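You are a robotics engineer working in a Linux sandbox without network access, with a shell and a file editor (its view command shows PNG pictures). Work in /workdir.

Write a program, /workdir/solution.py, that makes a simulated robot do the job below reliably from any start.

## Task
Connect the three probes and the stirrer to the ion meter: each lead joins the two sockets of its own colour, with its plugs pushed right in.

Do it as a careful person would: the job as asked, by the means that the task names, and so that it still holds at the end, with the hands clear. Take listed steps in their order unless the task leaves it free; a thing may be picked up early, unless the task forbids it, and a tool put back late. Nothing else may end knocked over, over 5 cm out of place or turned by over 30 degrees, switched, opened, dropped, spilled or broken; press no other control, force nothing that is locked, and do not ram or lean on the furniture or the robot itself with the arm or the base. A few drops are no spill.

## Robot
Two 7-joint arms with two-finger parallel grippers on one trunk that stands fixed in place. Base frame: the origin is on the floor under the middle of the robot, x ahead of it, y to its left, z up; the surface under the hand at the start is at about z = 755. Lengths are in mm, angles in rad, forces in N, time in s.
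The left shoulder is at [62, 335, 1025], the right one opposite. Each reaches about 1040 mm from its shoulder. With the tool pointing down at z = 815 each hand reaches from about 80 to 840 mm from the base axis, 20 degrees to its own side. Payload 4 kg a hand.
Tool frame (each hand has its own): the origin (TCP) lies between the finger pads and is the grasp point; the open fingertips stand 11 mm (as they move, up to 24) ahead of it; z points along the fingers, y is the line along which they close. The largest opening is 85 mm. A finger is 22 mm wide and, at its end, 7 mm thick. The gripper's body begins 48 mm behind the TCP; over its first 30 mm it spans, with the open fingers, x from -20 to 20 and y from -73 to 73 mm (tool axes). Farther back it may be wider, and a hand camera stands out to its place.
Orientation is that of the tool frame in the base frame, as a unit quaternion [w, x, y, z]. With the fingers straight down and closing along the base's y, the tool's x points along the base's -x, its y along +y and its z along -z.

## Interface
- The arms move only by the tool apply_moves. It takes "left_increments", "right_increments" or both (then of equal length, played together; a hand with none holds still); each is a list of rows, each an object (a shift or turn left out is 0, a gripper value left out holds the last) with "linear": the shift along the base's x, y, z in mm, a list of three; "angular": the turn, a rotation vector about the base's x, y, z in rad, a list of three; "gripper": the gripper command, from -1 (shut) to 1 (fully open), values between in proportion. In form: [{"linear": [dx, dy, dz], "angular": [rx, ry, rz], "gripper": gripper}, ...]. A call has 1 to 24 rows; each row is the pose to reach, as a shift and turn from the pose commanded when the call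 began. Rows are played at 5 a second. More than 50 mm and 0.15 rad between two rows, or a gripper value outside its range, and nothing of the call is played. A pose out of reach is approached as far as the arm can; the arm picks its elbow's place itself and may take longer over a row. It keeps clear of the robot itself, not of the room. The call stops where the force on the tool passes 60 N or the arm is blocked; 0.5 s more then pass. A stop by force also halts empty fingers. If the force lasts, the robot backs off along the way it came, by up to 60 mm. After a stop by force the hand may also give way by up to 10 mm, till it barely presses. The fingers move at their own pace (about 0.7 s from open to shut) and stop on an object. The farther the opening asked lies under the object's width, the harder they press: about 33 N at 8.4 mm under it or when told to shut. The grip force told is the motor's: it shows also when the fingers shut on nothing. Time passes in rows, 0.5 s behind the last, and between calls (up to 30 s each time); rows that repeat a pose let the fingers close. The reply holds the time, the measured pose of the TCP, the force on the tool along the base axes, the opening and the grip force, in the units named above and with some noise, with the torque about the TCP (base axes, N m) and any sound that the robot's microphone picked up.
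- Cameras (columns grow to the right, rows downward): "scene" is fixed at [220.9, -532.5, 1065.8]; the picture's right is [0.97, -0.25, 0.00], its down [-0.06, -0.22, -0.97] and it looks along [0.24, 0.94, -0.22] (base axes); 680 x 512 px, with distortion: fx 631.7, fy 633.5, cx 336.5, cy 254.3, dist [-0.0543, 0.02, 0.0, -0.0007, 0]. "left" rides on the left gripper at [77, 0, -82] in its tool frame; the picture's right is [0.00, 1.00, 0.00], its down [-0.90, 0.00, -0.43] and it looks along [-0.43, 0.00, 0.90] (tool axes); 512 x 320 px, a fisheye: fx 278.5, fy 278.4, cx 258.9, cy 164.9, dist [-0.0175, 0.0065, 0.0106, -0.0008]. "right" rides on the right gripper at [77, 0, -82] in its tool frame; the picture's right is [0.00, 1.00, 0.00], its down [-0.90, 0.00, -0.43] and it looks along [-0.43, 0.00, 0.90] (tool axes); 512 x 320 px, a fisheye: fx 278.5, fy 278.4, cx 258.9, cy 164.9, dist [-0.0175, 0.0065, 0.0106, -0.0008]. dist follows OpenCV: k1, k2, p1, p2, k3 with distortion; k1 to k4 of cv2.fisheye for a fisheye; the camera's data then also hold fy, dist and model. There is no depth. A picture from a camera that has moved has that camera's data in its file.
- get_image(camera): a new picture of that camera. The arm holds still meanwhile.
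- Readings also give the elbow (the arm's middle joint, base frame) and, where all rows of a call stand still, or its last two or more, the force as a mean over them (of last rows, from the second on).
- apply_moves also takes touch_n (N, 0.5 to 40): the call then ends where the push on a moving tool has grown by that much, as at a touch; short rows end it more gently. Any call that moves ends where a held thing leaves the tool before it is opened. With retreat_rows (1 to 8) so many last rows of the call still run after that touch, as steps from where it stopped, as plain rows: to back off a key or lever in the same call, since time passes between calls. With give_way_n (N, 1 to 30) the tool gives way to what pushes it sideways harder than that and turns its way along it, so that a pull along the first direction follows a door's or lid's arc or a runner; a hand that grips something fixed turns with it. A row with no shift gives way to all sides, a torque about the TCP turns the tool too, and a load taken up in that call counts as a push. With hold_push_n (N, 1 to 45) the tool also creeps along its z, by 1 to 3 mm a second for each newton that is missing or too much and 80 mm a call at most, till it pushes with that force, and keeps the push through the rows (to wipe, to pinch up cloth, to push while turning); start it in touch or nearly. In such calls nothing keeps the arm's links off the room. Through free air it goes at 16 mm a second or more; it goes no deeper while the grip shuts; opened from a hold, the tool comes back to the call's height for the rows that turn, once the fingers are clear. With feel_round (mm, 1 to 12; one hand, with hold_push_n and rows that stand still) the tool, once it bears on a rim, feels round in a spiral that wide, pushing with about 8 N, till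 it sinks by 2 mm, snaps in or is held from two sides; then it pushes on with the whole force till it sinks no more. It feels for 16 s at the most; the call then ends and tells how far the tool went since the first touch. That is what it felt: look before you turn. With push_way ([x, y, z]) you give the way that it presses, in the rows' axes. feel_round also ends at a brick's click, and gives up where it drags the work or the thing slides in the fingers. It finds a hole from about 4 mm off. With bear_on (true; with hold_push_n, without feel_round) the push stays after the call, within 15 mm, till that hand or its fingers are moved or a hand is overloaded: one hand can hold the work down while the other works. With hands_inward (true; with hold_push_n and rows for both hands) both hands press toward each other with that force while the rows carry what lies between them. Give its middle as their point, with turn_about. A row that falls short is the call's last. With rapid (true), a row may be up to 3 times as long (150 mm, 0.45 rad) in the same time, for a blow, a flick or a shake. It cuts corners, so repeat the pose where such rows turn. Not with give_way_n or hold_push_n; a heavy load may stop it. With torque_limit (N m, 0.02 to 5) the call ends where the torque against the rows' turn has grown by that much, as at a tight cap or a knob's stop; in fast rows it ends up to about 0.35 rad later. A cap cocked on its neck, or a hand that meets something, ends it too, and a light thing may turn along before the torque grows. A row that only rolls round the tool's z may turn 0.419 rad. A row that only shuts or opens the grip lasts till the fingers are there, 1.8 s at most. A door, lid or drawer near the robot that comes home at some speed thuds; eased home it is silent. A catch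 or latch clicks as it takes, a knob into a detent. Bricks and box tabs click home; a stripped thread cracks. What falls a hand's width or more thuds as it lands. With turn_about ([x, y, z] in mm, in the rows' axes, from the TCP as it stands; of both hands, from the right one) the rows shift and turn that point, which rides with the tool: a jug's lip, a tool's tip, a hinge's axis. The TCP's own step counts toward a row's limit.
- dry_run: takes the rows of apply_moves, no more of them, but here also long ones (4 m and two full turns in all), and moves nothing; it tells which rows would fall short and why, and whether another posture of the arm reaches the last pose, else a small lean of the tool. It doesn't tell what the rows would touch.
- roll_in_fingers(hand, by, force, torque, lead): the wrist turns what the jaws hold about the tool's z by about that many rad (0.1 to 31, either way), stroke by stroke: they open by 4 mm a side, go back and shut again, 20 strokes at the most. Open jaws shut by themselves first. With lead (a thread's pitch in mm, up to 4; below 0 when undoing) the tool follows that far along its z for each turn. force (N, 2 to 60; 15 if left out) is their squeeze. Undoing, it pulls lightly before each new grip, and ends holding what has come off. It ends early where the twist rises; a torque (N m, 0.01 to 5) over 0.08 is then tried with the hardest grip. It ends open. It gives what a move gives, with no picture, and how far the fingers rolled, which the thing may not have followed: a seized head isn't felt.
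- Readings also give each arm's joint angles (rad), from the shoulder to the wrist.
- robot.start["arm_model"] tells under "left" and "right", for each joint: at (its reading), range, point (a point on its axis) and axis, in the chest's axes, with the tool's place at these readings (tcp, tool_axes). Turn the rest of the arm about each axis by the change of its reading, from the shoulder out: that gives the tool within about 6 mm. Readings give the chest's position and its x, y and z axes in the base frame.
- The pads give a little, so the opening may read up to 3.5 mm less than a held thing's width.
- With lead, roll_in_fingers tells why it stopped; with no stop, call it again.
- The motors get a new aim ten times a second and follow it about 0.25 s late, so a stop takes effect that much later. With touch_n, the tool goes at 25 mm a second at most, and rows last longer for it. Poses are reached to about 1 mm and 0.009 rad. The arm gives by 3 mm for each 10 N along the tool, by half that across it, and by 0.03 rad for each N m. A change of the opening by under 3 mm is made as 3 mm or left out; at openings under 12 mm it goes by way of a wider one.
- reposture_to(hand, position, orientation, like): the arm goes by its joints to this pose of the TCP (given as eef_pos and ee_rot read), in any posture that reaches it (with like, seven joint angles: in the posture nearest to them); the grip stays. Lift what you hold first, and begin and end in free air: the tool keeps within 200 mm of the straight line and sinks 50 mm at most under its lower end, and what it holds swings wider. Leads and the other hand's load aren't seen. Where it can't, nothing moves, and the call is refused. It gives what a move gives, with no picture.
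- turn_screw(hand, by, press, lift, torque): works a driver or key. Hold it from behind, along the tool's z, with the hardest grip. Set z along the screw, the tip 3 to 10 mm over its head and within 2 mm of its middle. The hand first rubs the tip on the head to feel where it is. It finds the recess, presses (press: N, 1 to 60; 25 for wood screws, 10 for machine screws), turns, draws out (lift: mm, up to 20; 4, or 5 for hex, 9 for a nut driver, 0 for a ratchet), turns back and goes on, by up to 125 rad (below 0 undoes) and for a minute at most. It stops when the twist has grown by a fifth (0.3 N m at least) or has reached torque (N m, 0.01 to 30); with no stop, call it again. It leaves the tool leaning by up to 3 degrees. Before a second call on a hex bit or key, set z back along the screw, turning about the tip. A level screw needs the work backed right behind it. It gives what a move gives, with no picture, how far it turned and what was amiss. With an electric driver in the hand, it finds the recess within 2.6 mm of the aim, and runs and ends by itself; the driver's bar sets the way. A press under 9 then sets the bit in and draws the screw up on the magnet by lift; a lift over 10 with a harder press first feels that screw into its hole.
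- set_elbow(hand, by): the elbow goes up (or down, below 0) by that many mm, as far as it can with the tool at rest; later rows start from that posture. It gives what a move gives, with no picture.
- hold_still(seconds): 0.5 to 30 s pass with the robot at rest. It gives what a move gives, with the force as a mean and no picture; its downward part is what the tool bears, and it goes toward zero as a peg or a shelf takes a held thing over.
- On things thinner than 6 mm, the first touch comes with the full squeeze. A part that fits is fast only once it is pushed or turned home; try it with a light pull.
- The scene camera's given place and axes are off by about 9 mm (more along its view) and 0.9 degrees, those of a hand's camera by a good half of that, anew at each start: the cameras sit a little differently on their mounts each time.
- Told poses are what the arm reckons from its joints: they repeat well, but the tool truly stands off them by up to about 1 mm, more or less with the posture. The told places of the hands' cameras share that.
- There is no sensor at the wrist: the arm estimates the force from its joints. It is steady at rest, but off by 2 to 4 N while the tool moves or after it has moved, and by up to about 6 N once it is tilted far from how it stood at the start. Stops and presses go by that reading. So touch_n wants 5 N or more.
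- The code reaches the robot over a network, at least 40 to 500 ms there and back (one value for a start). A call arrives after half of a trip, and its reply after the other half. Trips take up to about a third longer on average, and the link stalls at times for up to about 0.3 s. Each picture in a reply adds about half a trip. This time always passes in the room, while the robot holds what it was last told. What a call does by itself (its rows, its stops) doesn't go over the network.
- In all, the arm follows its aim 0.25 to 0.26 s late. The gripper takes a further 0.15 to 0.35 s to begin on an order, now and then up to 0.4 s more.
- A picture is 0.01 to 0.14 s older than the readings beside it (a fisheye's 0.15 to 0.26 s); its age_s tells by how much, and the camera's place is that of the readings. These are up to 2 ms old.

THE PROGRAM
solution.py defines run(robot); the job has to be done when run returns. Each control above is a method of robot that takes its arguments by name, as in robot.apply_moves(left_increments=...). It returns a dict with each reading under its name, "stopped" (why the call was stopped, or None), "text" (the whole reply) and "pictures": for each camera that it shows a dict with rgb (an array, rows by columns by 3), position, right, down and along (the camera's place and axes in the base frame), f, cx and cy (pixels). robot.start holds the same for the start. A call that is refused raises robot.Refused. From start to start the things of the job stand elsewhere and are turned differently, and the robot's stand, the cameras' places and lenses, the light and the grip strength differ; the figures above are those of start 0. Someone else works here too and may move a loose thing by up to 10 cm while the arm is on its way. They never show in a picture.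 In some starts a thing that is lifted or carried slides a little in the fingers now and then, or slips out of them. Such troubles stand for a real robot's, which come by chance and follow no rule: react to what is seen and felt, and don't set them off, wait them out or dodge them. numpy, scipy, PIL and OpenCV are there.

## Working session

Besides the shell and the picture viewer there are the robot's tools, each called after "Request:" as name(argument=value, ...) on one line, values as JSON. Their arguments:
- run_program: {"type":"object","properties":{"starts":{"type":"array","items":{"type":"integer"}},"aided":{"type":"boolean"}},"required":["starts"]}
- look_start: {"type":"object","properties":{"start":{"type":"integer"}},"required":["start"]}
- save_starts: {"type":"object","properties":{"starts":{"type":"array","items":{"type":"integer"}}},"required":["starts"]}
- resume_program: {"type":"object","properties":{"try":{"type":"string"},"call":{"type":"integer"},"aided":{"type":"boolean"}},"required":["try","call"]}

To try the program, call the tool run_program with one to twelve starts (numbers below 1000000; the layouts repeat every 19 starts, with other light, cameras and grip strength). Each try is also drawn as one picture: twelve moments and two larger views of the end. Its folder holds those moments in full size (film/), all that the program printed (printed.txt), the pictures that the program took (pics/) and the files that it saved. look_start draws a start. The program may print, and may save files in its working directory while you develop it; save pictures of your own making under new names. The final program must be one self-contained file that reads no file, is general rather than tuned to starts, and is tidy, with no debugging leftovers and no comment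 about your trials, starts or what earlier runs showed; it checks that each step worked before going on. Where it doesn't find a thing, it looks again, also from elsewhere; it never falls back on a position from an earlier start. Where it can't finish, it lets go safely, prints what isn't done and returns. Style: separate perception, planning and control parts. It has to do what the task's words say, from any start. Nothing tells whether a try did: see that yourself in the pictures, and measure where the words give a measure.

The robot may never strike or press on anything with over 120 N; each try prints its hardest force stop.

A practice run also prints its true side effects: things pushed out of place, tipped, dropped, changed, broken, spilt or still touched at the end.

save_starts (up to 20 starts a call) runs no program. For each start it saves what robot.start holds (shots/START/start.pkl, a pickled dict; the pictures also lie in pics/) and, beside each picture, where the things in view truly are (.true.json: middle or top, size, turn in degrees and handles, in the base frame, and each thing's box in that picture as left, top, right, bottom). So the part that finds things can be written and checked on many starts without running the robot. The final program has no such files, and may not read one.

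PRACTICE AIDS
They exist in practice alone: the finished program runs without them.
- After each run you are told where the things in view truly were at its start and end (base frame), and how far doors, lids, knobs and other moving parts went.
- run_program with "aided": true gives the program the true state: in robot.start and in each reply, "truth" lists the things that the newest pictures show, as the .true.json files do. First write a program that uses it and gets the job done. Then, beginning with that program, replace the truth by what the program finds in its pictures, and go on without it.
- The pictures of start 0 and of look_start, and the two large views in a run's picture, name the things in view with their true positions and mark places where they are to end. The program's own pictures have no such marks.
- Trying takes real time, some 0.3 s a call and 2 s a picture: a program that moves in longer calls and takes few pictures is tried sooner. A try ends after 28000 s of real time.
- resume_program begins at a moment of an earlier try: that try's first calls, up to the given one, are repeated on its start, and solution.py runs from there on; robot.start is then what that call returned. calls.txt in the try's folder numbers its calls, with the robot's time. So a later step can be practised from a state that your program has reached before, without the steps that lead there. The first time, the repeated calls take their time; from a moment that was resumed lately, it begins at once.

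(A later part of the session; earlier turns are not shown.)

```bash
cd /workdir && cat src/1_perception.py
```

```text
# ======================================================================
# Perception
# ======================================================================

HUES = {"red": (5, 22), "yellow": (46, 20), "green": (130, 34), "teal": (185, 22), "blue": (218, 22)}


class View:
    """One fisheye picture, with the correction of its camera's mount."""

    def __init__(self, picture, mount):
        u, _, vt = np.linalg.svd([picture["right"], picture["down"], picture["along"]])
        self.told_axes = u @ vt
        self.told_place = np.array(picture["position"], float)
        self.focal = np.array([picture["f"], picture["fy"]])
        self.centre = np.array([picture["cx"], picture["cy"]])
        self.dist = np.array(picture["dist"], float)
        self.rgb = np.asarray(picture["rgb"], np.float32) / 255.0
        self.hsv = cv2.cvtColor(cv2.GaussianBlur(self.rgb, (0, 0), 0.7), cv2.COLOR_RGB2HSV)
        self.layers = {}
        self.set_mount(mount)

    def set_mount(self, mount):
        self.place = self.told_place + self.told_axes.T @ mount[:3]
        self.axes = turn(mount[3:]).T @ self.told_axes

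    def project(self, points):
        q = (np.asarray(points, float) - self.place) @ self.axes.T
        r = np.hypot(q[..., 0], q[..., 1]) + 1e-9
        angle = np.minimum(np.arctan2(r, q[..., 2]), 1.5)
        bent = angle * np.polyval(np.r_[self.dist[::-1], 1.0], angle**2)
        return q[..., :2] * (bent / r)[..., None] * self.focal + self.centre

    def layer(self, name):
        """How well each pixel shows that colour, from 0 to 1."""
        if name not in self.layers:
            hue, saturation, value = cv2.split(self.hsv)
            if name == "value":
                layer = value
            elif name == "white":
                layer = ramp(value, 0.22, 0.38) * ramp(-saturation, -0.45, -0.3)
            else:
                layer = ramp(self.chroma(name), 0.07, 0.15) * ramp(saturation, 0.2, 0.35)
            self.layers[name] = layer.astype(np.float32)
        return self.layers[name]

    def chroma(self, colour):
        """How much of that hue each pixel holds; gloss and blur leave this in proportion."""
        hue, saturation, value = cv2.split(self.hsv)
        middle, spread = HUES[colour]
        off = np.abs((hue - middle + 180) % 360 - 180)
        return ramp(spread - off, -4, 4) * ramp(saturation, 0.1, 0.18) * saturation * value

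    def cover(self, instruments):
        """A picture that is 0 where the instruments stand, and 1 elsewhere."""
        clear = np.ones(self.rgb.shape[:2], np.float32)
        shares = np.linspace(0, 1, 12)[:, None, None, None]
        for corners in (corners for instrument in instruments for corners in instrument.corners(margin=3.0)):
            points = (corners[:, None] * shares + corners[None] * (1 - shares)).reshape(-1, 3)
            points = points[(points - self.place) @ self.axes[2] > 0.35 * np.linalg.norm(points - self.place, axis=1)]
            if len(points) > 2:
                cv2.fillConvexPoly(clear, cv2.convexHull(self.project(points).astype(np.int32)), 0.0)
        return clear

    def sample(self, image, points, outside=0.0):
        """What an image holds at a two-dimensional array of points in the room."""
        pixels = self.project(points).astype(np.float32)
        return cv2.remap(image, pixels[..., 0], pixels[..., 1], cv2.INTER_LINEAR, borderValue=outside)


class Socket:
    def __init__(self, place, inward, radius):
        self.place = np.array(place, float)
        self.inward = np.array(inward, float)
        self.radius = radius
        self.upright = self.inward[2] < -0.5


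class Instrument:
    """A rigid thing with sockets. Its own x runs from its front inward, z up from the bench."""

    def __init__(self, name, sockets, marks, boxes, keys=(), bare_spots=()):
        self.name, self.sockets, self.marks, self.boxes = name, sockets, marks, boxes
        self.keys, self.bare_spots = keys, bare_spots
        self.pose = None
        self.plugged = set()

    def to_room(self, points, pose=None):
        x, y, yaw = self.pose if pose is None else pose
        return np.asarray(points, float) @ turn(UP * yaw).T + [x, y, BENCH_Z]

    def to_own(self, points):
        x, y, yaw = self.pose
        return (np.asarray(points, float) - [x, y, BENCH_Z]) @ turn(UP * yaw)

    def all_boxes(self, stub):
        """Its own boxes, and one of that length for each plug in it."""
        boxes = list(self.boxes)
        for colour in self.plugged:
            socket = self.sockets[colour]
            ends = socket.place, socket.place - socket.inward * stub
            across = BARREL_RADIUS * (1 - np.abs(socket.inward))
            boxes.append((np.min(ends, axis=0) - across, np.max(ends, axis=0) + across))
        return boxes

    def corners(self, margin):
        return [self.to_room([(x, y, z) for x in (low[0] - margin, high[0] + margin)
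                              for y in (low[1] - margin, high[1] + margin) for z in (low[2], high[2])])
                for low, high in self.all_boxes(stub=BARREL_LENGTH)]

    def socket(self, colour):
        own = self.sockets[colour]
        return Socket(self.to_room(own.place), turn(UP * self.pose[2]) @ own.inward, own.radius)


def ion_meter():
    sockets = {c: Socket((0, 69 - 46 * i, 34), (1, 0, 0), 13.0) for i, c in enumerate(COLOURS)}
    marks = [(c, s.place + (0, side, 0)) for c, s in sockets.items() for side in (-8, 8)]
    body = [("white", (0, y, 34)) for y in (-92, -46, 0, 46, 92)]
    body += [("white", (8, y, 79)) for y in (-90, -30, 30, 90)]
    keys = [np.array([27.5, y, 79.0]) for y in (69, 23, -23, -69)]
    bare_spots = [(160, y, 79) for y in (69, 46, 23, 0, -23, -46, -69)]
    return Instrument("ion meter", sockets, (marks, body), [((0, -105, 0), (172, 105, 79))], keys, bare_spots)


def probe_stand():
    sockets = {c: Socket((55, 40 - 40 * i, 165), (0, 0, -1), 8.8) for i, c in enumerate(COLOURS[:3])}
    marks = [(c, s.place - (0, 0, down)) for c, s in sockets.items() for down in (8, 24)]
    sockets["red"] = Socket((0, -40, 34), (1, 0, 0), 13.0)
    marks += [("red", (0, y, 34)) for y in (-48, -32)]
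    body = [("teal", (0, y, 34)) for y in (-64, -16, 66)]
    body += [("teal", (14, y, 65)) for y in (-64, -20, 20, 64)]
    boxes = [((0, -75, 0), (162, 75, 65)), ((43, -56, 65), (67, 56, 165)), ((67, -12, 65), (152, 12, 130)),
             ((134, -6, 130), (146, 6, 162))]
    bare_spots = [(105, 0, 130), (125, 50, 65), (125, -50, 65)]
    return Instrument("probe stand", sockets, (marks, body), boxes, bare_spots=bare_spots)


def chromatograph():
    """The tall neighbour of the meter, known by the red switch near its front left corner."""
    switch = [("red", (-3, -25, z)) for z in (48, 54, 60)]
    front = [("white", (0, y, z)) for y, z in ((-7, 54), (-45, 54), (-25, 85), (-25, 24), (-70, 40), (-120, 40))]
    boxes = [((-4, -420, 0), (480, 0, 700)), ((-44, -200, 215), (0, -30, 265))]
    return Instrument("chromatograph", {}, (switch, front), boxes)


def level_grid(low, high, z, step):
    """Points on a level plane: rows run along x, columns along y."""
    x, y = np.meshgrid(np.arange(low[0], high[0], step), np.arange(low[1], high[1], step), indexing="ij")
    return np.dstack([x, y, np.full(x.shape, float(z))])


def search_instrument(instrument, views, low, high, yaws, step=3.0):
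    """The pose within the limits at which the marks match best, and how well (0 to 1)."""
    pad = int(150 / step)
    low, high = np.asarray(low, float), np.asarray(high, float)
    maps = {}
    for name, z in {(name, place[2]) for group in instrument.marks for name, place in group}:
        grid = level_grid(low - pad * step, high + pad * step, BENCH_Z + z, step)
        seen = np.max([view.sample(view.layer(name), grid) for view in views], axis=0)
        maps[name, z] = cv2.GaussianBlur(seen, (0, 0), 2.5 / step)
    rows, columns = np.array(grid.shape[:2]) - 2 * pad
    best_match, best_pose = -1.0, None
    for yaw in yaws:
        match = 1.0
        for group in instrument.marks:
            total = np.zeros((rows, columns), np.float32)
            for name, place in group:
                i, j = pad + np.rint((turn(UP * yaw) @ place)[:2] / step).astype(int)
                total += maps[name, place[2]][i:i + rows, j:j + columns]
            match = match * total / len(group)
        cell = np.unravel_index(np.argmax(match), match.shape)
        if match[cell] > best_match:
            best_match, best_pose = float(match[cell]), np.r_[low + np.array(cell) * step, yaw]
    return best_pose, best_match


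def follow_instrument(instrument, view):
    """Whether the view shows the instrument. If it stands elsewhere now, its pose is renewed."""
    place, yaw = instrument.pose[:2], instrument.pose[2]
    _, staying = search_instrument(instrument, [view], place - 6, place + 7, [yaw])
    if staying < 0.6:
        pose, match = search_instrument(instrument, [view], place - 135, place + 136, yaw + rad(np.arange(-45, 46, 3)))
        if match > max(0.65, 1.6 * staying):
            instrument.pose = pose
            return True
    return staying > 0.45


def socket_plane(socket, reach, step):
    """A square of points round a socket in the plane of its rim."""
    across = unit(np.cross(socket.inward, [0.0, 1.0, 0.0]))
    offsets = np.arange(-reach, reach + step / 2, step)
    return socket.place + offsets[:, None, None] * across + offsets[None, :, None] * np.cross(socket.inward, across)


def ring_kernel(inner, outer, step):
    offsets = np.arange(-12, 12 + step / 2, step)
    radius = np.hypot(*np.meshgrid(offsets, offsets))
    kernel = ((radius >= inner) & (radius <= outer)).astype(np.float32)
    return kernel / kernel.sum()


def find_hole(view, socket, colour, reach):
    """The pixel of an empty socket's hole within reach of where it is expected, or None."""
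    sight = socket.place - view.place
    if unit(sight) @ socket.inward < 0.2 or unit(sight) @ socket.inward / np.linalg.norm(sight) < 1 / 650:
        return None
    step = 0.4
    plane = socket_plane(socket, reach + 12, step)
    value, coloured = view.sample(view.layer("value"), plane), view.sample(view.layer(colour), plane)
    ring = ring_kernel(5.2, socket.radius - 2.0, step)
    around = cv2.filter2D(value, -1, ring)
    darkness = 1 - cv2.filter2D(value, -1, ring_kernel(0, 1.8, step)) / (around + 0.02)
    ringed = cv2.filter2D(coloured, -1, ring)
    match = (darkness * ramp(ringed, 0.7, 0.95))[30:-30, 30:-30]
    if match.max() < 0.22:
        return None
    cell = np.array(np.unravel_index(np.argmax(match), match.shape)) + 30
    level = 0.88 * around[tuple(cell)]
    cells = np.moveaxis(np.indices(value.shape), 0, -1)
    for _ in range(3):
        weights = np.maximum(level - value, 0) * ramp(-np.linalg.norm(cells - cell, axis=2) * step, -5.2, -4.2)
        cell = np.tensordot(weights, cells, 2) / weights.sum()
    return view.project(plane[0, 0] + cell[0] * (plane[1, 0] - plane[0, 0]) + cell[1] * (plane[0, 1] - plane[0, 0]))


def shows_probe(view, socket, colour):
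    """Whether a view from the side has a probe's coloured cap where it is expected."""
    return view.sample(view.layer(colour), socket.place + np.outer([6, 12, 18], socket.inward)[None]).mean() > 0.6


def find_key(view, instrument, place):
    """The pixel of the middle of one of the meter's keys, or None unless it shows whole."""
    middle = place
    for _ in range(4):
        patch = level_grid(middle[:2] - (14, 22), middle[:2] + (14.5, 22.5), place[2], 1.0)
        teal = cv2.morphologyEx(view.sample(view.layer("teal"), instrument.to_room(patch)), cv2.MORPH_CLOSE, disc(4))
        if teal.sum() < 300:
            return None
        middle = np.tensordot(teal, patch, 2) / teal.sum()
    return view.project(instrument.to_room(middle)) if 620 < teal.sum() < 880 else None


class Sighting:
    """A named place on an instrument, the pixel at which a view shows it, and how sure that is in mm."""

    def __init__(self, view, name, place, pixel, spread):
        self.view, self.name, self.place, self.pixel, self.spread = view, name, place, pixel, spread

    def miss(self, instrument, pose, lift):
        """How far the line of sight passes the place on an instrument in that pose, in spreads."""
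        place = instrument.to_room(self.place, pose) + UP * lift
        angles = (self.view.project(place) - self.pixel) / self.view.focal
        return angles * np.linalg.norm(place - self.view.place) / self.spread


def sightings(views, instrument, reach):
    """The empty sockets and the keys that the views show."""
    found = []
    for view in views:
        for colour, socket in instrument.sockets.items():
            if colour not in instrument.plugged:
                pixel = find_hole(view, instrument.socket(colour), colour, reach)
                found.append(Sighting(view, colour, socket.place, pixel, 0.3))
        for number, place in enumerate(instrument.keys if reach < 20 else ()):
            found.append(Sighting(view, number, place, find_key(view, instrument, place), 1.2))
    return [sighting for sighting in found if sighting.pixel is not None]


def misses(seen, instrument, pose, lift):
    return np.concatenate([sighting.miss(instrument, pose, lift) for sighting in seen])


def calibrate(views, instrument):
    """Fits the camera's mount and the instrument's pose to the views. Gives the mount, or None."""
    unknowns = np.r_[np.zeros(7), instrument.pose]

    def errors(x):
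        for view in views:
            view.set_mount(x[:6])
        return np.r_[misses(seen, instrument, x[7:], x[6]), x[:3] / 5, x[3:6] / 0.007, x[6] / 0.7]

    for reach in (35, 12):
        seen = sightings(views, instrument, reach)
        if len({id(sighting.view) for sighting in seen}) < 4:
            return None
        unknowns = least_squares(errors, unknowns, loss="soft_l1", x_scale="jac").x
        worst = np.percentile(np.abs(errors(unknowns)), 80)
        instrument.pose = unknowns[7:]
    return unknowns[:6] if worst < 3 else None


def refine_instrument(views, instrument, reach, trust):
    """Corrects the pose by the holes and keys in the views. Gives the names of those that were seen.

    Trust is how far off the pose is expected to be.
    """
    seen = sightings(views, instrument, reach)
    if not seen:
        return set()
    spread = np.array([trust, trust, trust / 120])

    def errors(x):
        return np.r_[misses(seen, instrument, x[:3], x[3]), (x[:3] - instrument.pose) / spread, x[3] / 0.6]

    fit = least_squares(errors, np.r_[instrument.pose, 0.0], x_scale="jac")
    if np.abs(fit.fun[:-4]).max() > 7:
        return set()
    instrument.pose = fit.x[:3]
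    return {sighting.name for sighting in seen}


class Plug:
    """A plug on the bench: the middle of its barrel and the bearing of its pin."""

    def __init__(self, colour, place, yaw):
        self.colour, self.place, self.yaw = colour, place, yaw

    @property
    def face(self):
        return self.place + heading(self.yaw) * BARREL_LENGTH / 2


class BenchMap:
    """The leads as one view shows them, laid out on the bench in cells of a millimetre."""

    def __init__(self, view, instruments):
        reach = 1.3 * (view.place[2] - PLUG_REST_Z)
        self.view, self.low = view, np.floor(view.place[:2] - reach)
        grid = level_grid(self.low, self.low + 2 * reach, PLUG_REST_Z, 1.0)
        steep = np.linalg.norm(grid[..., :2] - view.place[:2], axis=2) < reach
        clear = view.cover(instruments)
        chroma = view.sample(np.dstack([view.chroma(c) * clear for c in COLOURS]), grid) * steep[..., None]
        self.solid = {}
        for colour, layer in zip(COLOURS, cv2.split(chroma)):
            peak = cv2.dilate(layer, disc(9))
            self.solid[colour] = ((layer > 0.42 * peak) & (peak > 0.13)).astype(np.uint8)

    def plugs(self, colour):
        solid = cv2.morphologyEx(self.solid[colour], cv2.MORPH_CLOSE, disc(2))
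        count, labels = cv2.connectedComponents(cv2.morphologyEx(solid, cv2.MORPH_OPEN, disc(4)))
        found = [self.plug_from(colour, np.argwhere(labels == k)) for k in range(1, count)]
        return [plug for plug in found if plug is not None]

    def plug_from(self, colour, cells):
        """The plug whose barrel covers these cells, or None if they have another shape."""
        place = np.r_[self.low + cells.mean(axis=0), PLUG_REST_Z]
        stretch = BARREL_RADIUS * (place - self.view.place)[:2] / (self.view.place[2] - PLUG_REST_Z)
        variances, directions = np.linalg.eigh(np.cov(cells.T) - np.outer(stretch, stretch) / 3.5)
        width, length = np.sqrt(12 * np.maximum(variances, 0))
        if not (9 < width < 19 and 20 < length < 34):
            return None
        axis = np.r_[directions[:, 1], 0.0]
        along, across = np.meshgrid(np.arange(-44.0, 45), np.arange(-9.0, 10), indexing="ij")
        strip = place + along[..., None] * axis + across[..., None] * np.cross(UP, axis)
        cord = self.view.sample(self.view.layer(colour), strip).max(axis=1)
        light = self.view.sample(self.view.layer("value"), strip)[:, 7:12].mean(axis=1)
        ahead, behind = light[61:66].mean(), light[23:28].mean()
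        lean = (ahead - behind) / (ahead + behind + 0.05) + 0.5 * (cord[:14].mean() - cord[-14:].mean())
        if abs(lean) < 0.2:
            return None
        return Plug(colour, place, bearing(axis * np.sign(lean)))

    def cords_but(self, colour):
        """Points on the leads of the other colours."""
        cells = np.argwhere(np.any([self.solid[c] for c in COLOURS if c != colour], axis=0))
        return np.c_[cells + self.low, np.full(len(cells), PLUG_REST_Z)]


def disc(radius):
    return cv2.getStructuringElement(cv2.MORPH_ELLIPSE, (2 * radius + 1, 2 * radius + 1))


def measure_barrel(view, colour, face, axis):
    """How far a barrel's face lies beyond the given place along its axis; or None if it is not there.

    Only the plug's own middle line counts, so the colour of what is behind it does not matter.
    """
    step = 0.25
    along, side = np.arange(-56, 26, step), np.arange(-1.5, 1.6, step)
    strip = face + along[:, None, None] * axis + side[:, None] * unit(np.cross(face - view.place, axis))
    chroma, value = (view.sample(layer, strip).mean(axis=1) for layer in (view.chroma(colour), view.layer("value")))
    coloured = ramp(chroma / (value + 0.08), 0.1, 0.3)
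    sleeve, barrel, pin = (np.ones(int(length / step)) for length in (7, BARREL_LENGTH + 1.5, 6))
    match = np.correlate(coloured, np.r_[-sleeve, barrel, -pin]) / len(barrel)
    best = np.flatnonzero(match > match.max() - 0.006)
    return along[len(sleeve) + len(barrel)] + best.mean() * step if match.max() > 0.6 else None


def barrel_shift(view, colour, face, axis):
    """How far aside of the given line the front of a barrel shows, or None if its outline is unclear."""
    step = 0.25
    across = unit(np.cross(face - view.place, axis))
    along, side = np.arange(-4.5, -1.2, step), np.arange(-10, 10 + step / 2, step)
    band = np.median(view.sample(view.chroma(colour), face + along[:, None, None] * axis + side[:, None] * across), axis=0)
    covered = np.clip(band / (np.median(band[np.abs(side) < 6]) + 1e-3) * 4 - 0.6, 0, 1)
    return covered @ side / covered.sum() * across if 11 < covered.sum() * step < 17.5 else None
```

```bash
cd /workdir && cat dev/debug.py build.sh dev/dbg.sh dev/ed.py dev/calls.py dev/show.py; ls runs
```

```text
# ---- development wrapper (not part of the final program)
import pickle as _pickle, traceback as _tb
np.set_printoptions(precision=1, suppress=True, linewidth=170)
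class _Proxy:
    def __init__(s, r):
        s._r = r; s.start = r.start; s.Refused = r.Refused; s.log = [('start', {}, s._strip(r.start))]; s.n = 0
    def _strip(s, rep):
        rep = dict(rep); rep['pictures'] = {k: {a: b for a, b in v.items() if a != 'rgb'} for k, v in (rep.get('pictures') or {}).items()}
        return rep
    def __getattr__(s, name):
        f = getattr(s._r, name)
        def call(**kw):
            s.n += 1
            try: rep = f(**kw)
            except s._r.Refused as e:
                print('#', s.n, name, 'REFUSED', e); s.log.append((name, kw, {'refused': str(e)})); raise
            s.log.append((name, kw, s._strip(rep)))
            ex = [l for l in rep['text'].split('\n') if not l.startswith(('left_', 'right_', 'chest', 'time', 'left joints', 'right joints', 'taken', 'stops so far'))]
            if name not in ('get_image', 'dry_run') and (ex or rep['stopped']) and (_VERBOSE or not (('touch_n' in kw and kw['touch_n'] < 6) or 'hold_push_n' in kw or ex == ['heard: snap'])): print('#', s.n, ' | '.join(ex)[:200])
            return rep
        return call
_run = run
import builtins as _b
_F = open('debug.txt', 'w')
def print(*a): _b.print(*a, file=_F, flush=True)
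_VERBOSE = False
_P = None
def D(*a): print('[%d]' % _P.n, *a)
def _truth():
    for name, kw, rep in _P.log[::-1]:
        if 'truth' in rep: return rep['truth']
    return []
def T(colour, place, socket=None):
    c = [t for t in _truth() if t['name'] == colour + ' lead plug']
    if not c: return ''
    t = min(c, key=lambda t: np.linalg.norm(t['centre'] - place))
    if socket is not None: return f"T depth {(t['centre'] - place) @ socket.inward + 23:.1f} {t['centre'] - place} tilt {t.get('tilt')}"
    return f"T {t['centre']} {t['yaw']} {t.get('tilt')}"
def TH(colour, arm, hold):
    c = [t for t in _truth() if t['name'] == colour + ' lead plug']
    if not c: return ''
    p = arm.place + arm.axes @ (hold.face - 14 * hold.axis); t = min(c, key=lambda t: np.linalg.norm(t['centre'] - p))
    e = arm.axes.T @ (t['centre'] - p)
    return f"T(ax,side,top) {np.array([e @ hold.axis, e[1], e @ hold.top])} tilt {t.get('tilt')}"
def run(robot):
    global _P
    _P = _Proxy(robot)
    try: _run(_P)
    except Exception: print(_tb.format_exc())
    finally: _pickle.dump(_P.log, open('log.pkl', 'wb'))
#!/bin/bash
# build.sh [extra dev files]: development build with the logging wrapper
cd /workdir; cat src/[0-4]_*.py "$@" dev/debug.py > solution.py
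#!/bin/bash
# dbg.sh run starts... : compact debug text
r=$1; shift
for s in "$@"; do echo "=== $s"; grep -v -E "right ion meter|right chromatograph|left probe stand|MOVED|probe .* moved| mount " runs/${r}_start$s/debug.txt | sed -E 's/  +/ /g; s/\[ /[/g; s/ \]/]/g; s/T\(ax,side,top\)/T/; s/tilt\/skew \[25\. 0\.\] 0.0 cost 0.0 //; s/; the commanded pose.*//' | cut -c1-${W:-260}; done
def edit(p,pairs):
    s=open(p).read()
    for a,b in pairs:
        if isinstance(a,tuple):
            assert s.count(a[0])==1,(p,s.count(a[0]),a[0]); i=s.index(a[0]); j=s.index(a[1],i+1) if a[1] else len(s); s=s[:i]+b+s[j:]
        else:
            assert s.count(a)==1,(p,s.count(a),a); s=s.replace(a,b)
    open(p,'w').write(s)
import sys,pickle,numpy as np
np.set_printoptions(precision=1,suppress=True,linewidth=200)
run,side=sys.argv[1],sys.argv[2]
log=pickle.load(open(f'runs/{run}/log.pkl','rb'))
for i in range(int(sys.argv[3]),int(sys.argv[4])):
    n,kw,r=log[i]
    rows=kw.get(side+'_increments')
    ex=[l[:230] for l in r.get('text','').split('\n') if not l.startswith(('left_','right_','chest','time','left joints','right joints','taken','stops so'))]
    print(i,n[:5],round(r.get('time',0),1),np.array(rows[-1]['linear']) if rows else '',{k:(np.round(v,2).tolist() if isinstance(v,(list,float)) else v) for k,v in kw.items() if 'incr' not in k and k not in('position','orientation','like','hand','camera')},r.get(side+'_eef_pos'),r.get(side+'_contact_force'),r.get(side+'_opening'),*ex)
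# show.py run call call ... : montage of the pictures taken at these calls
import sys
exec(open('/workdir/dev/load.py').read())
pics,log=load(sys.argv[1]); want=[int(a) for a in sys.argv[2:]]
ims=[]
for w in want:
    p=min(pics,key=lambda p:abs(p['call']-w)); im=p['pic']['rgb'].copy(); cv2.putText(im,str(p['call']),(4,16),0,0.55,(255,0,255),2); ims.append(im)
mont(ims,min(3,len(ims)))
002_start17
003_start0
004_start0
005_start0
006_start0
007_start0
008_start0
009_start0
009_start17
010_start0
010_start1
010_start10
011_start10
012_start1
012_start10
012_start14
012_start17
012_start3
012_start8
013_start3
014_start0
014_start3
015_start3
016_start0
016_start1
016_start10
016_start14
016_start17
016_start3
017_start0
017_start1
017_start10
017_start14
017_start17
017_start3
018_start0
018_start1
018_start10
018_start14
018_start17
018_start3
```

```bash
cd /workdir && W=330 dev/dbg.sh 018 17 0 1 | cut -c1-330
```

```text
=== 17
[67] green right [447.9 18.1] -92 cost 10.5 -25.0
[67] red left [386.4 -63.9] -90 cost 4.0 -0.0
[71] pick right green [447.1 16.5] -91 tilt/skew [50. 32.] -2.5 cost 9.7 T [448.0, 18.0, 761.0] -1.0 90
[77] height -1.8 opening 12.2 grip 32.9
[79] held: back 17.1 side -0.6 opening 12.2 T [-1.7 0.3 -0.4] tilt 90
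[79] lay down at [423. 19.4 779.2] -32
[90] green right [436.9 10.1] -46 cost 1.2 -25.0
[90] red left [386.3 -64.2] -93 cost 4.0 -0.0
[94] pick right green [435.6 10.8] -46 T [436.0, 12.0, 761.0] 124.0 90
[100] height -0.3 opening 12.2 grip 33.1
[114] brace [160. 23.1 79.3] F [1.5 -0.3 45.] gap 125
[118] feel 0 0 tip [3.4 -0.6 0.5] F [-4.7 -2.2 0.2] T [1.4 0.5 0.2] tilt 87
[124] push 4.5@8 5.2@10 5.5@14 8.1@15 9.2@17 snap 9.2@20 tip [9.2 -0.8 0.5] F [-20.4 -2.9 -2.3] T [0.6 -0.3 -0.] tilt 86
[139] red left [386.4 -63.8] -89 cost 4.0 -0.0
[142] pick right blue [332.4 -16.] -86 T [333.0, -16.0, 761.0] 3.0 90
[148] height -0.2 opening 12.2 grip 33.4
[164] brace [159.5 69.4 79.] F [-0.7 0.9 44.9] gap 110
[168] feel 0 0 tip [2.9 -0.9 -0.] F [-4.2 -0.4 -1.4] T [1.1 0.4 -0.4] tilt 89
[172] push 4.2@6 5.1@9 8.9@9 snap 9.6@12 tip [9.6 -0.7 -0.2] F [-11.7 -2. -3.8] T [0.4 0.2 0.6] tilt 88
[187] red left [386.5 -64.] -90 cost 4.0 -0.0
[191] pick right yellow [301.5 -114.1] -87 T [302.0, -114.0, 761.0] 3.0 90
[197] height -0.1 opening 12.2 grip 32.7
[212] brace [160.2 -22.6 79.1] F [4.6 -1.2 43.2] gap 116
[216] feel 0 0 tip [3. -0.8 0.4] F [-4.3 -1.6 -1.4] T [1.4 0.4 0.4] tilt 88
[221] push 4.0@7 4.8@9 6.4@11 9.3@12 snap 9.3@16 tip [9.3 -0.9 0.3] F [-15.8 -2.8 -3.3] T [1.1 0.6 0.2] tilt 87
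[235] red left [386.4 -64.2] -92 cost 4.0 -0.0
[238] pick right red [386. -63.] -90 T [387.0, -63.0, 761.0] -2.0 90
[247] height -0.3 opening 12.2 grip 32.3
[263] brace [160. -68.5 79.2] F [-0.3 -1.7 43.5] gap 137
[268] feel 0 0 tip [3.2 -0.8 -0.1] F [-4.9 -3. -1.7] T [1.1 0.7 -0.] tilt 89
[272] push 4.5@8 5.6@10 8.7@11 snap 9.7@11 tip [9.7 -0.9 -0.3] F [-11.2 -2.4 -2.8] T [0.5 -0.1 -0.] tilt 89
[291] red left [403. 421.8] 82 cost 4.0 +0.0
[291] yellow left [261. 372.2] 65 cost 14.8 +8.0
[291] blue left [313.4 482.1] 72 cost 2.1 +24.0
[299] pick right red [400.9 421.3] 82 T [401.0, 422.0, 761.0] -8.0 90
[308] height -0.3 opening 12.2 grip 32.4
[314] sight moved [-2.1 -1.3] -0.2
[325] brace [104.5 0.2 130.1] F [3.8 -0.9 45.7] gap 118
[330] feel 0 0 tip [3.3 -1.1 0.5] F [-5.8 -1.3 -1.7] T [0.9 -0.2 -1.2] tilt 89
[336] push 4.5@9 5.1@12 5.5@15 5.9@18 9.2@19 snap 10.2@20 tip [10.2 -1.5 0.5] F [-20.3 -1.9 -3.9] T [0.1 0.3 -0.5] tilt 87
[358] yellow left [260.7 372.6] 64 cost 16.6 +0.0
[358] blue left [313. 481.8] 73 cost 2.1 +16.0
[365] pick left green [462.4 467.2] 54 T [461.0, 467.0, 761.0] 143.0 90
[373] height 0.1 opening 12.2 grip 32.7
[375] held: back 22.6 side 0.5 opening 12.2 T [1.5 -0.4 0.3] tilt 90
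# 377 reposture_to REFUSED it found no way there; nothing moved
[384] feel 0 0 tip [2.4 -0.3 -0.2] F [-6. 2. 1.2] T [1.6 -1.1 -0.3] tilt 2
[388] push 3.3@8 4.1@10 7.0@9 snap 7.9@10 tip [7.9 -0.1 -0.1] F [-10.5 1.3 -0.9] T [2.1 -1.6 0.4] tilt 1
the yellow probe is not where it was
[426] yellow left [260.6 372.1] 63 cost 16.6 +0.0
[426] blue left [313.1 481.7] 74 cost 2.1 +8.0
[434] pick left blue [312.2 481.7] 74 tilt/skew [25. 20.] 0.0 cost 2.1 T [311.0, 481.0, 761.0] -17.0 90
[441] height -1.0 opening 12.2 grip 32.8
# 445 reposture_to REFUSED it found no way there; nothing moved
[455] feel 0 0 tip [1.8 -0.5 0.1] F [-7.7 -1.2 1.9] T [2.2 -1.2 0.] tilt 2
[461] push 3.0@11 3.3@13 3.7@16 5.7@16 7.8@17 snap 7.8@20 tip [7.8 -0.5 0.1] F [-20.5 -1. 0.5] T [2.2 -1.1 -0.4] tilt 1
[483] yellow left [261.2 372.6] 63 cost 4.6 +0.0
[491] pick right yellow [259.8 372.1] 62 T [260.0, 373.0, 761.0] -30.0 90
[500] height -0.4 opening 12.2 grip 32.7
[502] lay down at [299. 343.9 781.7] 93
[530] yellow left [300.5 357.2] 65 cost 2.1 +0.0
[535] pick left yellow [300.9 357.9] 64 tilt/skew [25. 20.] -2.5 cost 2.3 T [299.0, 358.0, 761.0] -26.0 90
[541] height -1.2 opening 12.2 grip 32.6
[554] feel 0 0 tip [1.5 -0.7 0.7] F [-6.9 -0.6 1.4] T [1.5 -0.4 -0.1] tilt 0
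[557] feel 0 2.5 tip [1.3 -0.3 2.5] F [-7.7 0.6 0.3] T [1.7 -1.3 -0.9] tilt 3
[560] feel 0 -2.5 tip [1.2 -0.5 -1.7] F [-9.4 -0.1 1.] T [1.8 -0.3 0.2] tilt 6
[566] feel 2.5 0 tip [-1.6 3.1 0.3] F [-12.8 0.5 0.5] T [1.6 -0.4 0.2] tilt 5
[570] feel -2.5 0 tip [1.3 -1.2 -0.7] F [-8.2 1.2 -0.3] T [1.7 -0. 0.] tilt 4
[576] feel 0 5 tip [-1.5 -0.3 5.5] F [-12.9 -0.3 2.8] T [1.5 -0.3 0.1] tilt 3
[582] feel 0 -5 tip [-1.2 0.2 -4.6] F [-12.3 -1.4 0.2] T [1.2 -0.2 -0.1] tilt 3
[583] push tip [-3.6 0. -4.6] F [0. -0.5 0.5] T [1.6 -0.6 1.] tilt 4
[584] lay down at [307.7 344.3 781.7] 95
# 586 reposture_to REFUSED it found no way there; nothing moved
# 588 reposture_to REFUSED it found no way there; nothing moved
# 589 reposture_to REFUSED it found no way there; nothing moved
the yellow plug does not go into the probe stand
[605] yellow left [305.1 362.4] 88 cost 6.0 +0.0
[609] pick left yellow [306.4 365.1] 93 T [305.0, 363.0, 766.0] 88.0 67
[616] height 0.1 opening 12.2 grip 32.6
# 621 reposture_to REFUSED it found no way there; nothing moved
# 623 reposture_to REFUSED it found no way there; nothing moved
[631] feel 0 0 tip [0.9 -0.4 0.3] F [-9.5 0.5 1.3] T [1.1 -1.1 4.4] tilt 23
[635] feel 0 2.5 tip [3.1 -0.6 3.7] F [-8.4 -0.8 2.9] T [0.9 -0.7 4.7] tilt 22
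[648] push 3.1@12 3.1@16 3.2@19 3.4@23 3.5@27 3.7@30 3.8@34 3.8@35 3.8@39 4.1@43 6.0@45 7.8@43 22.2@22 tip [22.2 -0.9 9.] F [-22.1 0.4 4.6] T [-6.5 -1. 11.2] tilt 75
[651] lay down at [304.2 337.9 781.7] 88
# 653 reposture_to REFUSED it found no way there; nothing moved
the yellow plug does not go into the probe stand
[669] DONE {'blue', 'red', 'yellow', 'green'} {'green', 'blue', 'red'} ['heard: snap', 'heard: snap', 'heard: snap', 'heard: snap', 'heard: snap', 'heard: snap', 'heard: snap']
=== 0
[70] red right [526.5 -50.4] -94 cost 4.0 -0.0
[70] red left [526.5 -50.4] -94 cost 8.0 -0.0
[73] pick right green [509.5 5.7] -80 T [510.0, 6.0, 761.0] 10.0 90
[79] height 0.1 opening 12.0 grip 32.8
[95] brace [160.9 23. 78.8] F [0.5 -0.8 2.] gap 99
[99] feel 0 0 tip [2.9 0.1 0.9] F [-4.4 1.9 1.3] T [0.7 0.3 0.] tilt 88
[105] push 4.0@8 4.8@12 5.1@15 10.8@13 10.7@16 15.5@15 tip [15.5 2.4 1.9] F [-14.6 -2.8 -2.6] T [0.8 0.1 -0.9] tilt 86
[108] unbrace F [0.8 -0.4 3.3]
[113] lay down at [493.3 16.3 781.7] -82
the green plug does not go into the ion meter
[123] green right [494.4 4.9] -80 cost 6.0 -9.1
[123] red right [526.4 -50.4] -95 cost 4.0 -0.0
[123] red left [526.4 -50.4] -95 cost 8.0 -0.0
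[126] pick right blue [454.4 34.4] -83 T [455.0, 35.0, 761.0] 9.0 90
[135] height 0.2 opening 12.0 grip 33.2
[141] sight moved [7.2 -3.6] 0.1
[153] brace [160.1 70. 78.9] F [-1.7 2.3 1.4] gap 112
[157] feel 0 0 tip [3.3 0.2 0.2] F [-6.5 -1.5 1.6] T [1.2 -0.5 -0.4] tilt 90
[162] push 4.1@9 4.8@11 7.0@13 10.2@13 snap 13.0@14 tip [13. -0.2 -0.4] F [-13.7 -4.8 -6.4] T [0.8 -0.2 -0.2] tilt 89
[166] unbrace F [0.1 1.7 1.2]
[176] green right [494.2 5.1] -81 cost 6.0 -8.0
[176] red right [526.5 -50.5] -95 cost 4.0 -0.0
[176] red left [526.5 -50.5] -95 cost 8.0 -0.0
[185] pick left green [494.4 7.5] -79 T [495.0, 6.0, 761.0] 8.0 90
[191] height 0.1 opening 12.0 grip 32.4
[193] held: back 27.1 side 1.5 opening 12.0 T [0. -1.5 -0.] tilt 90
[193] lay down at [493.6 19.2 781.7] -81
[209] green right [495.3 5.] -82 cost 6.0 -8.2
[209] red right [526.6 -51.] -93 cost 4.0 -0.0
[209] red left [526.6 -51.] -93 cost 8.0 -0.0
[212] pick right green [495.6 6.] -81 T [496.0, 6.0, 761.0] 9.0 90
[219] height 0.2 opening 12.0 grip 32.8
[235] brace [160.6 23.1 78.9] F [-2.1 0.1 0.5] gap 115
[242] feel 0 0 tip [2.7 -0.2 0.3] F [-7.2 1.5 1.2] T [1.3 -0.5 0.2] tilt 89
[247] push 3.6@10 4.4@13 5.1@16 11.4@14 snap 11.7@17 tip [11.7 0.7 0.8] F [-17.4 -1. -3.] T [0.8 -0.5 -0.2] tilt 87
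[251] unbrace F [-1.9 0.1 2.7]
[261] red right [526.7 -51.] -92 cost 4.0 -0.0
[261] red left [526.7 -51.] -92 cost 8.0 -0.0
[264] pick right yellow [405.5 -13.7] -90 T [406.0, -14.0, 761.0] -2.0 90
[271] height 0.1 opening 12.0 grip 32.6
[287] brace [160.3 -23.5 78.8] F [1.2 0.3 1.6] gap 107
[291] feel 0 0 tip [3.3 0.1 0.4] F [-6.5 -1.3 0.5] T [0.5 0.3 -0.5] tilt 89
[296] push 3.7@9 4.7@12 6.4@13 11.8@12 snap 14.7@12 tip [14.7 3.9 0.6] F [-12.4 0.2 -2.8] T [0.2 0.1 -0.1] tilt 89
[300] unbrace F [0.7 1.1 3.3]
[310] red right [526.5 -50.4] -93 cost 4.0 -0.0
[310] red left [526.5 -50.4] -93 cost 8.0 -0.0
[314] pick right red [527. -51.] -95 tilt/skew [50. 10.] 0.0 cost 4.0 T [527.0, -49.0, 761.0] -3.0 90
[320] height 0.0 opening 12.0 grip 32.7
[322] held: back 16.9 side -0.3 opening 12.0 T [-1.9 0.2 -0.4] tilt 90
[322] lay down at [467.1 -35.4 779.2] -93
[332] red right [465.8 -49.4] -93 cost 1.2 -0.0
[332] red left [465.8 -49.4] -93 cost 4.0 -0.0
[335] pick right red [465.9 -48.7] -93 T [466.0, -48.0, 761.0] -4.0 90
[341] height 0.1 opening 12.0 grip 32.7
[347] sight moved [-1. -3.8] 1.2
[357] brace [161.2 -68.4 78.9] F [-1.4 -0.9 -0.6] gap 92
[363] feel 0 0 tip [3.5 0.3 -0.] F [-7. -1.4 -1.8] T [1.2 -0.3 0.] tilt 90
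[368] push 3.8@8 4.8@12 5.6@15 11.2@9 snap 13.1@12 tip [13.1 3.1 -0.2] F [-11.8 -2.1 -1.9] T [1.4 -0.1 -0.1] tilt 89
[373] unbrace F [-0.5 0.4 2.]
[387] red right [536.9 438.2] 83 cost 5.3 +0.0
[387] red left [536.9 438.2] 83 cost 9.3 +0.0
[396] pick right red [537.3 439.4] 83 tilt/skew [50. -20.] 2.5 cost 5.4 T [537.0, 438.0, 761.0] -7.0 90
[402] height -0.9 opening 12.0 grip 32.8
[404] lay down at [490.7 349.3 779.2] 83
[423] red right [503.9 389.3] 54 cost 1.2 +0.0
[423] red left [503.9 389.3] 54 cost 4.0 +0.0
[431] pick right red [504.2 389.] 53 T [505.0, 389.0, 762.0] 135.0 88
[438] height 0.3 opening 12.8 grip 32.8
[453] brace [105.5 1.1 129.9] F [2.5 -0.2 44.8] gap 119
[457] feel 0 0 tip [3. -0.7 1.1] F [-8.1 -2.3 -0.2] T [1.2 0.2 0.6] tilt 85
[470] push 3.6@11 3.9@15 4.1@18 4.3@20 4.6@24 5.1@2 5.0@6 5.1@9 5.0@14 5.1@18 5.1@22 5.4@34 31.0@3 tip [30.9 12.1 14.5] F [-3. -0.3 1.8] T [-8.3 -0.6 -5.5] tilt 75
[477] lay down at [497.7 365.5 781.7] 54
the red plug does not go into the probe stand
[494] red right [504.5 383.9] 35 cost 7.2 +0.0
[494] red left [504.5 383.9] 35 cost 4.0 +0.0
[498] pick left red [503.8 384.3] 35 T [504.0, 384.0, 762.0] 119.0 88
[507] height 0.1 opening 12.8 grip 32.6
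[509] lay down at [494.3 348.5 781.7] 35
[520] red right [510.3 368.7] 25 cost 7.2 +0.0
[520] red left [510.3 368.7] 25 cost 10.0 +0.0
[528] pick right red [510.7 369.] 26 T [510.0, 369.0, 762.0] 110.0 88
[536] height 0.1 opening 13.2 grip 32.5
[541] sight moved [2.4 -5.6] -1.1
[551] brace [104.4 -0.1 129.9] F [0.5 -0.5 44.5] gap 116
[557] feel 0 0 tip [3.1 -0.5 0.5] F [-5.8 -0.2 -0.4] T [1. 0.2 0.3] tilt 87
[564] push 3.8@9 4.0@12 4.6@15 4.9@19 4.8@23 4.8@26 19.9@3 tip [19.9 5.5 9.] F [-2.6 1.5 2.4] T [-8.9 -0.2 -1.7] tilt 76
[571] lay down at [500.7 333.9 781.7] 25
the red plug does not go into the probe stand
[582] DONE {'blue', 'red', 'yellow', 'green'} set() ['heard: snap', 'heard: snap', 'heard: snap', 'heard: snap']
=== 1
[70] blue right [341.9 -29.2] -91 cost 3.6 -0.0
[70] red left [392.7 -73.5] -95 cost 4.0 -5.6
[73] pick right green [423. -32.3] -92 T [424.0, -32.0, 761.0] -4.0 90
[81] height 0.2 opening 12.0 grip 40.5
[100] brace [160.9 23. 78.9] F [2.2 -0.3 46.9] gap 146
[104] feel 0 0 tip [2.9 -0.7 0.] F [-5.4 -1. -0.7] T [0.2 0.3 -0.1] tilt 90
[111] push 3.8@8 4.4@11 4.9@14 5.4@16 6.1@20 9.8@16 snap 9.9@20 tip [9.9 -0.6 -0.2] F [-20.2 -2. -3.4] T [0.5 -0.3 0.6] tilt 88
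[126] red left [392.6 -73.5] -94 cost 4.0 -5.6
[129] pick right red [392.7 -73.4] -92 T [393.0, -73.0, 761.0] -3.0 90
[135] height 0.1 opening 12.0 grip 39.4
[154] brace [161.9 -66.7 78.9] F [-1.7 0.8 3.6] gap 145
[161] feel 0 0 tip [3.6 -0.8 0.1] F [-3.7 -0.1 1.3] T [0.5 0.2 -0.2] tilt 90
[166] push 4.5@6 5.4@8 7.1@8 9.4@7 snap 9.8@10 tip [9.8 -0.7 -0.1] F [-10.2 -1.3 -3.3] T [1.3 0.8 -0.4] tilt 89
[170] unbrace F [-1. 1.1 4.5]
[181] blue right [342.3 -29.5] -91 cost 3.9 -0.0
[184] pick right yellow [370.2 -163.8] -92 T [371.0, -164.0, 761.0] -1.0 90
[190] height 0.3 opening 12.0 grip 40.0
[209] brace [161. -22.7 78.8] F [-1.5 0.1 4.1] gap 142
[213] feel 0 0 tip [2.8 -0.5 1.1] F [-5.6 -1.1 -0.8] T [0.5 0.3 -0.3] tilt 88
[222] push 3.8@8 4.2@10 4.7@13 5.2@16 8.6@15 11.2@14 14.2@12 14.3@16 17.3@15 tip [17.3 4.4 1.5] F [-15. 1.3 -3.7] T [0.4 -0.2 -0.1] tilt 85
[224] unbrace F [-0.9 -0.1 4.8]
[230] lay down at [369.4 -138.9 781.7] -91
the yellow plug does not go into the ion meter
[244] yellow right [368.5 -157.5] -82 cost 6.0 -0.0
[253] pick left yellow [370.1 -155.2] -80 T [369.0, -155.0, 762.0] 99.0 85
[259] height -0.1 opening 12.0 grip 39.9
[261] held: back 22.9 side -0.6 opening 12.0 T [1.5 1.2 1.] tilt 85
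[261] lay down at [366.6 -147.8 781.7] -82
[280] yellow right [366.5 -159.7] -82 cost 6.0 -0.0
[283] pick right yellow [366.6 -158.6] -84 T [367.0, -158.0, 762.0] 97.0 86
[289] height 0.2 opening 12.0 grip 39.5
[296] sight moved [10.8 -2.7] 2.3
[306] brace [161.5 -23.3 79.] F [0.5 1.8 2.9] gap 142
[310] feel 0 0 tip [2.8 -0.8 0.8] F [-5. -0.7 0.4] T [0.5 0.4 -0.] tilt 86
[318] push 3.5@7 4.1@11 4.7@14 7.1@14 9.8@12 11.8@13 13.8@12 16.0@13 tip [16. 4.6 0.5] F [-13.2 0.7 -4.1] T [0.6 -0.4 0.9] tilt 85
[320] unbrace F [0.1 0.3 3.8]
[325] lay down at [364.5 -148.7 781.7] -82
the yellow plug does not go into the ion meter
[339] yellow right [365.4 -162.6] -79 cost 12.0 -0.0
[348] pick left yellow [367.1 -160.4] -81 T [366.0, -160.0, 762.0] 99.0 86
[355] height -0.1 opening 12.0 grip 39.2
[357] lay down at [362.8 -153. 781.7] -79
[375] blue right [340.1 -28.4] -80 cost 12.0 -0.0
[375] yellow right [363. -165.3] -77 cost 12.0 -0.0
[378] pick right blue [340. -29.] -82 tilt/skew [25. 0.] 0.0 cost 12.0 T [341.0, -29.0, 761.0] 7.0 90
[387] height 2.9 opening 12.0 grip 40.0
[389] lay down at [353.1 -16.8 781.7] -80
[400] blue right [354.2 -29.] -80 cost 1.2 -0.0
[400] yellow right [353.3 -167.3] -76 cost 12.0 -0.0
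[403] pick right blue [354.6 -29.2] -78 T [355.0, -29.0, 761.0] 11.0 90
[412] height 0.1 opening 12.0 grip 40.0
[419] sight moved [-2.6 -3.6] 0.6
[429] brace [160.3 69.2 78.9] F [0.7 -1.5 44.2] gap 146
[433] feel 0 0 tip [2.8 -0.5 0.8] F [-4.7 1.5 -1.1] T [1.1 0.5 0.1] tilt 89
[439] push 4.2@7 4.8@9 5.4@13 6.0@16 9.6@13 snap 9.6@17 tip [9.6 -0.6 0.4] F [-16.7 -1. -3.1] T [0.6 0.2 0.1] tilt 87
[455] yellow right [353.2 -167.] -73 cost 12.0 -0.0
[459] pick right yellow [353.3 -165.6] -76 T [354.0, -165.0, 761.0] 15.0 90
[468] height -0.1 opening 12.0 grip 40.1
[484] brace [160.7 -22.7 79.2] F [0.6 1.8 3.2] gap 142
[488] feel 0 0 tip [2.3 -0.3 0.9] F [-3.4 -0.5 1.1] T [1.2 0.1 -0.1] tilt 88
[496] push 3.1@6 4.1@9 4.6@12 5.3@15 7.7@15 11.1@13 13.8@12 15.8@12 tip [15.7 3.9 1.7] F [-12.2 0.9 -3.6] T [0.9 0.5 -0.4] tilt 85
[498] unbrace F [0.2 1.2 3.8]
[503] lay down at [349.4 -155.9 781.7] -73
the yellow plug does not go into the ion meter
[516] DONE {'blue', 'green', 'red'} set() ['heard: snap', 'heard: snap', 'heard: snap']
```

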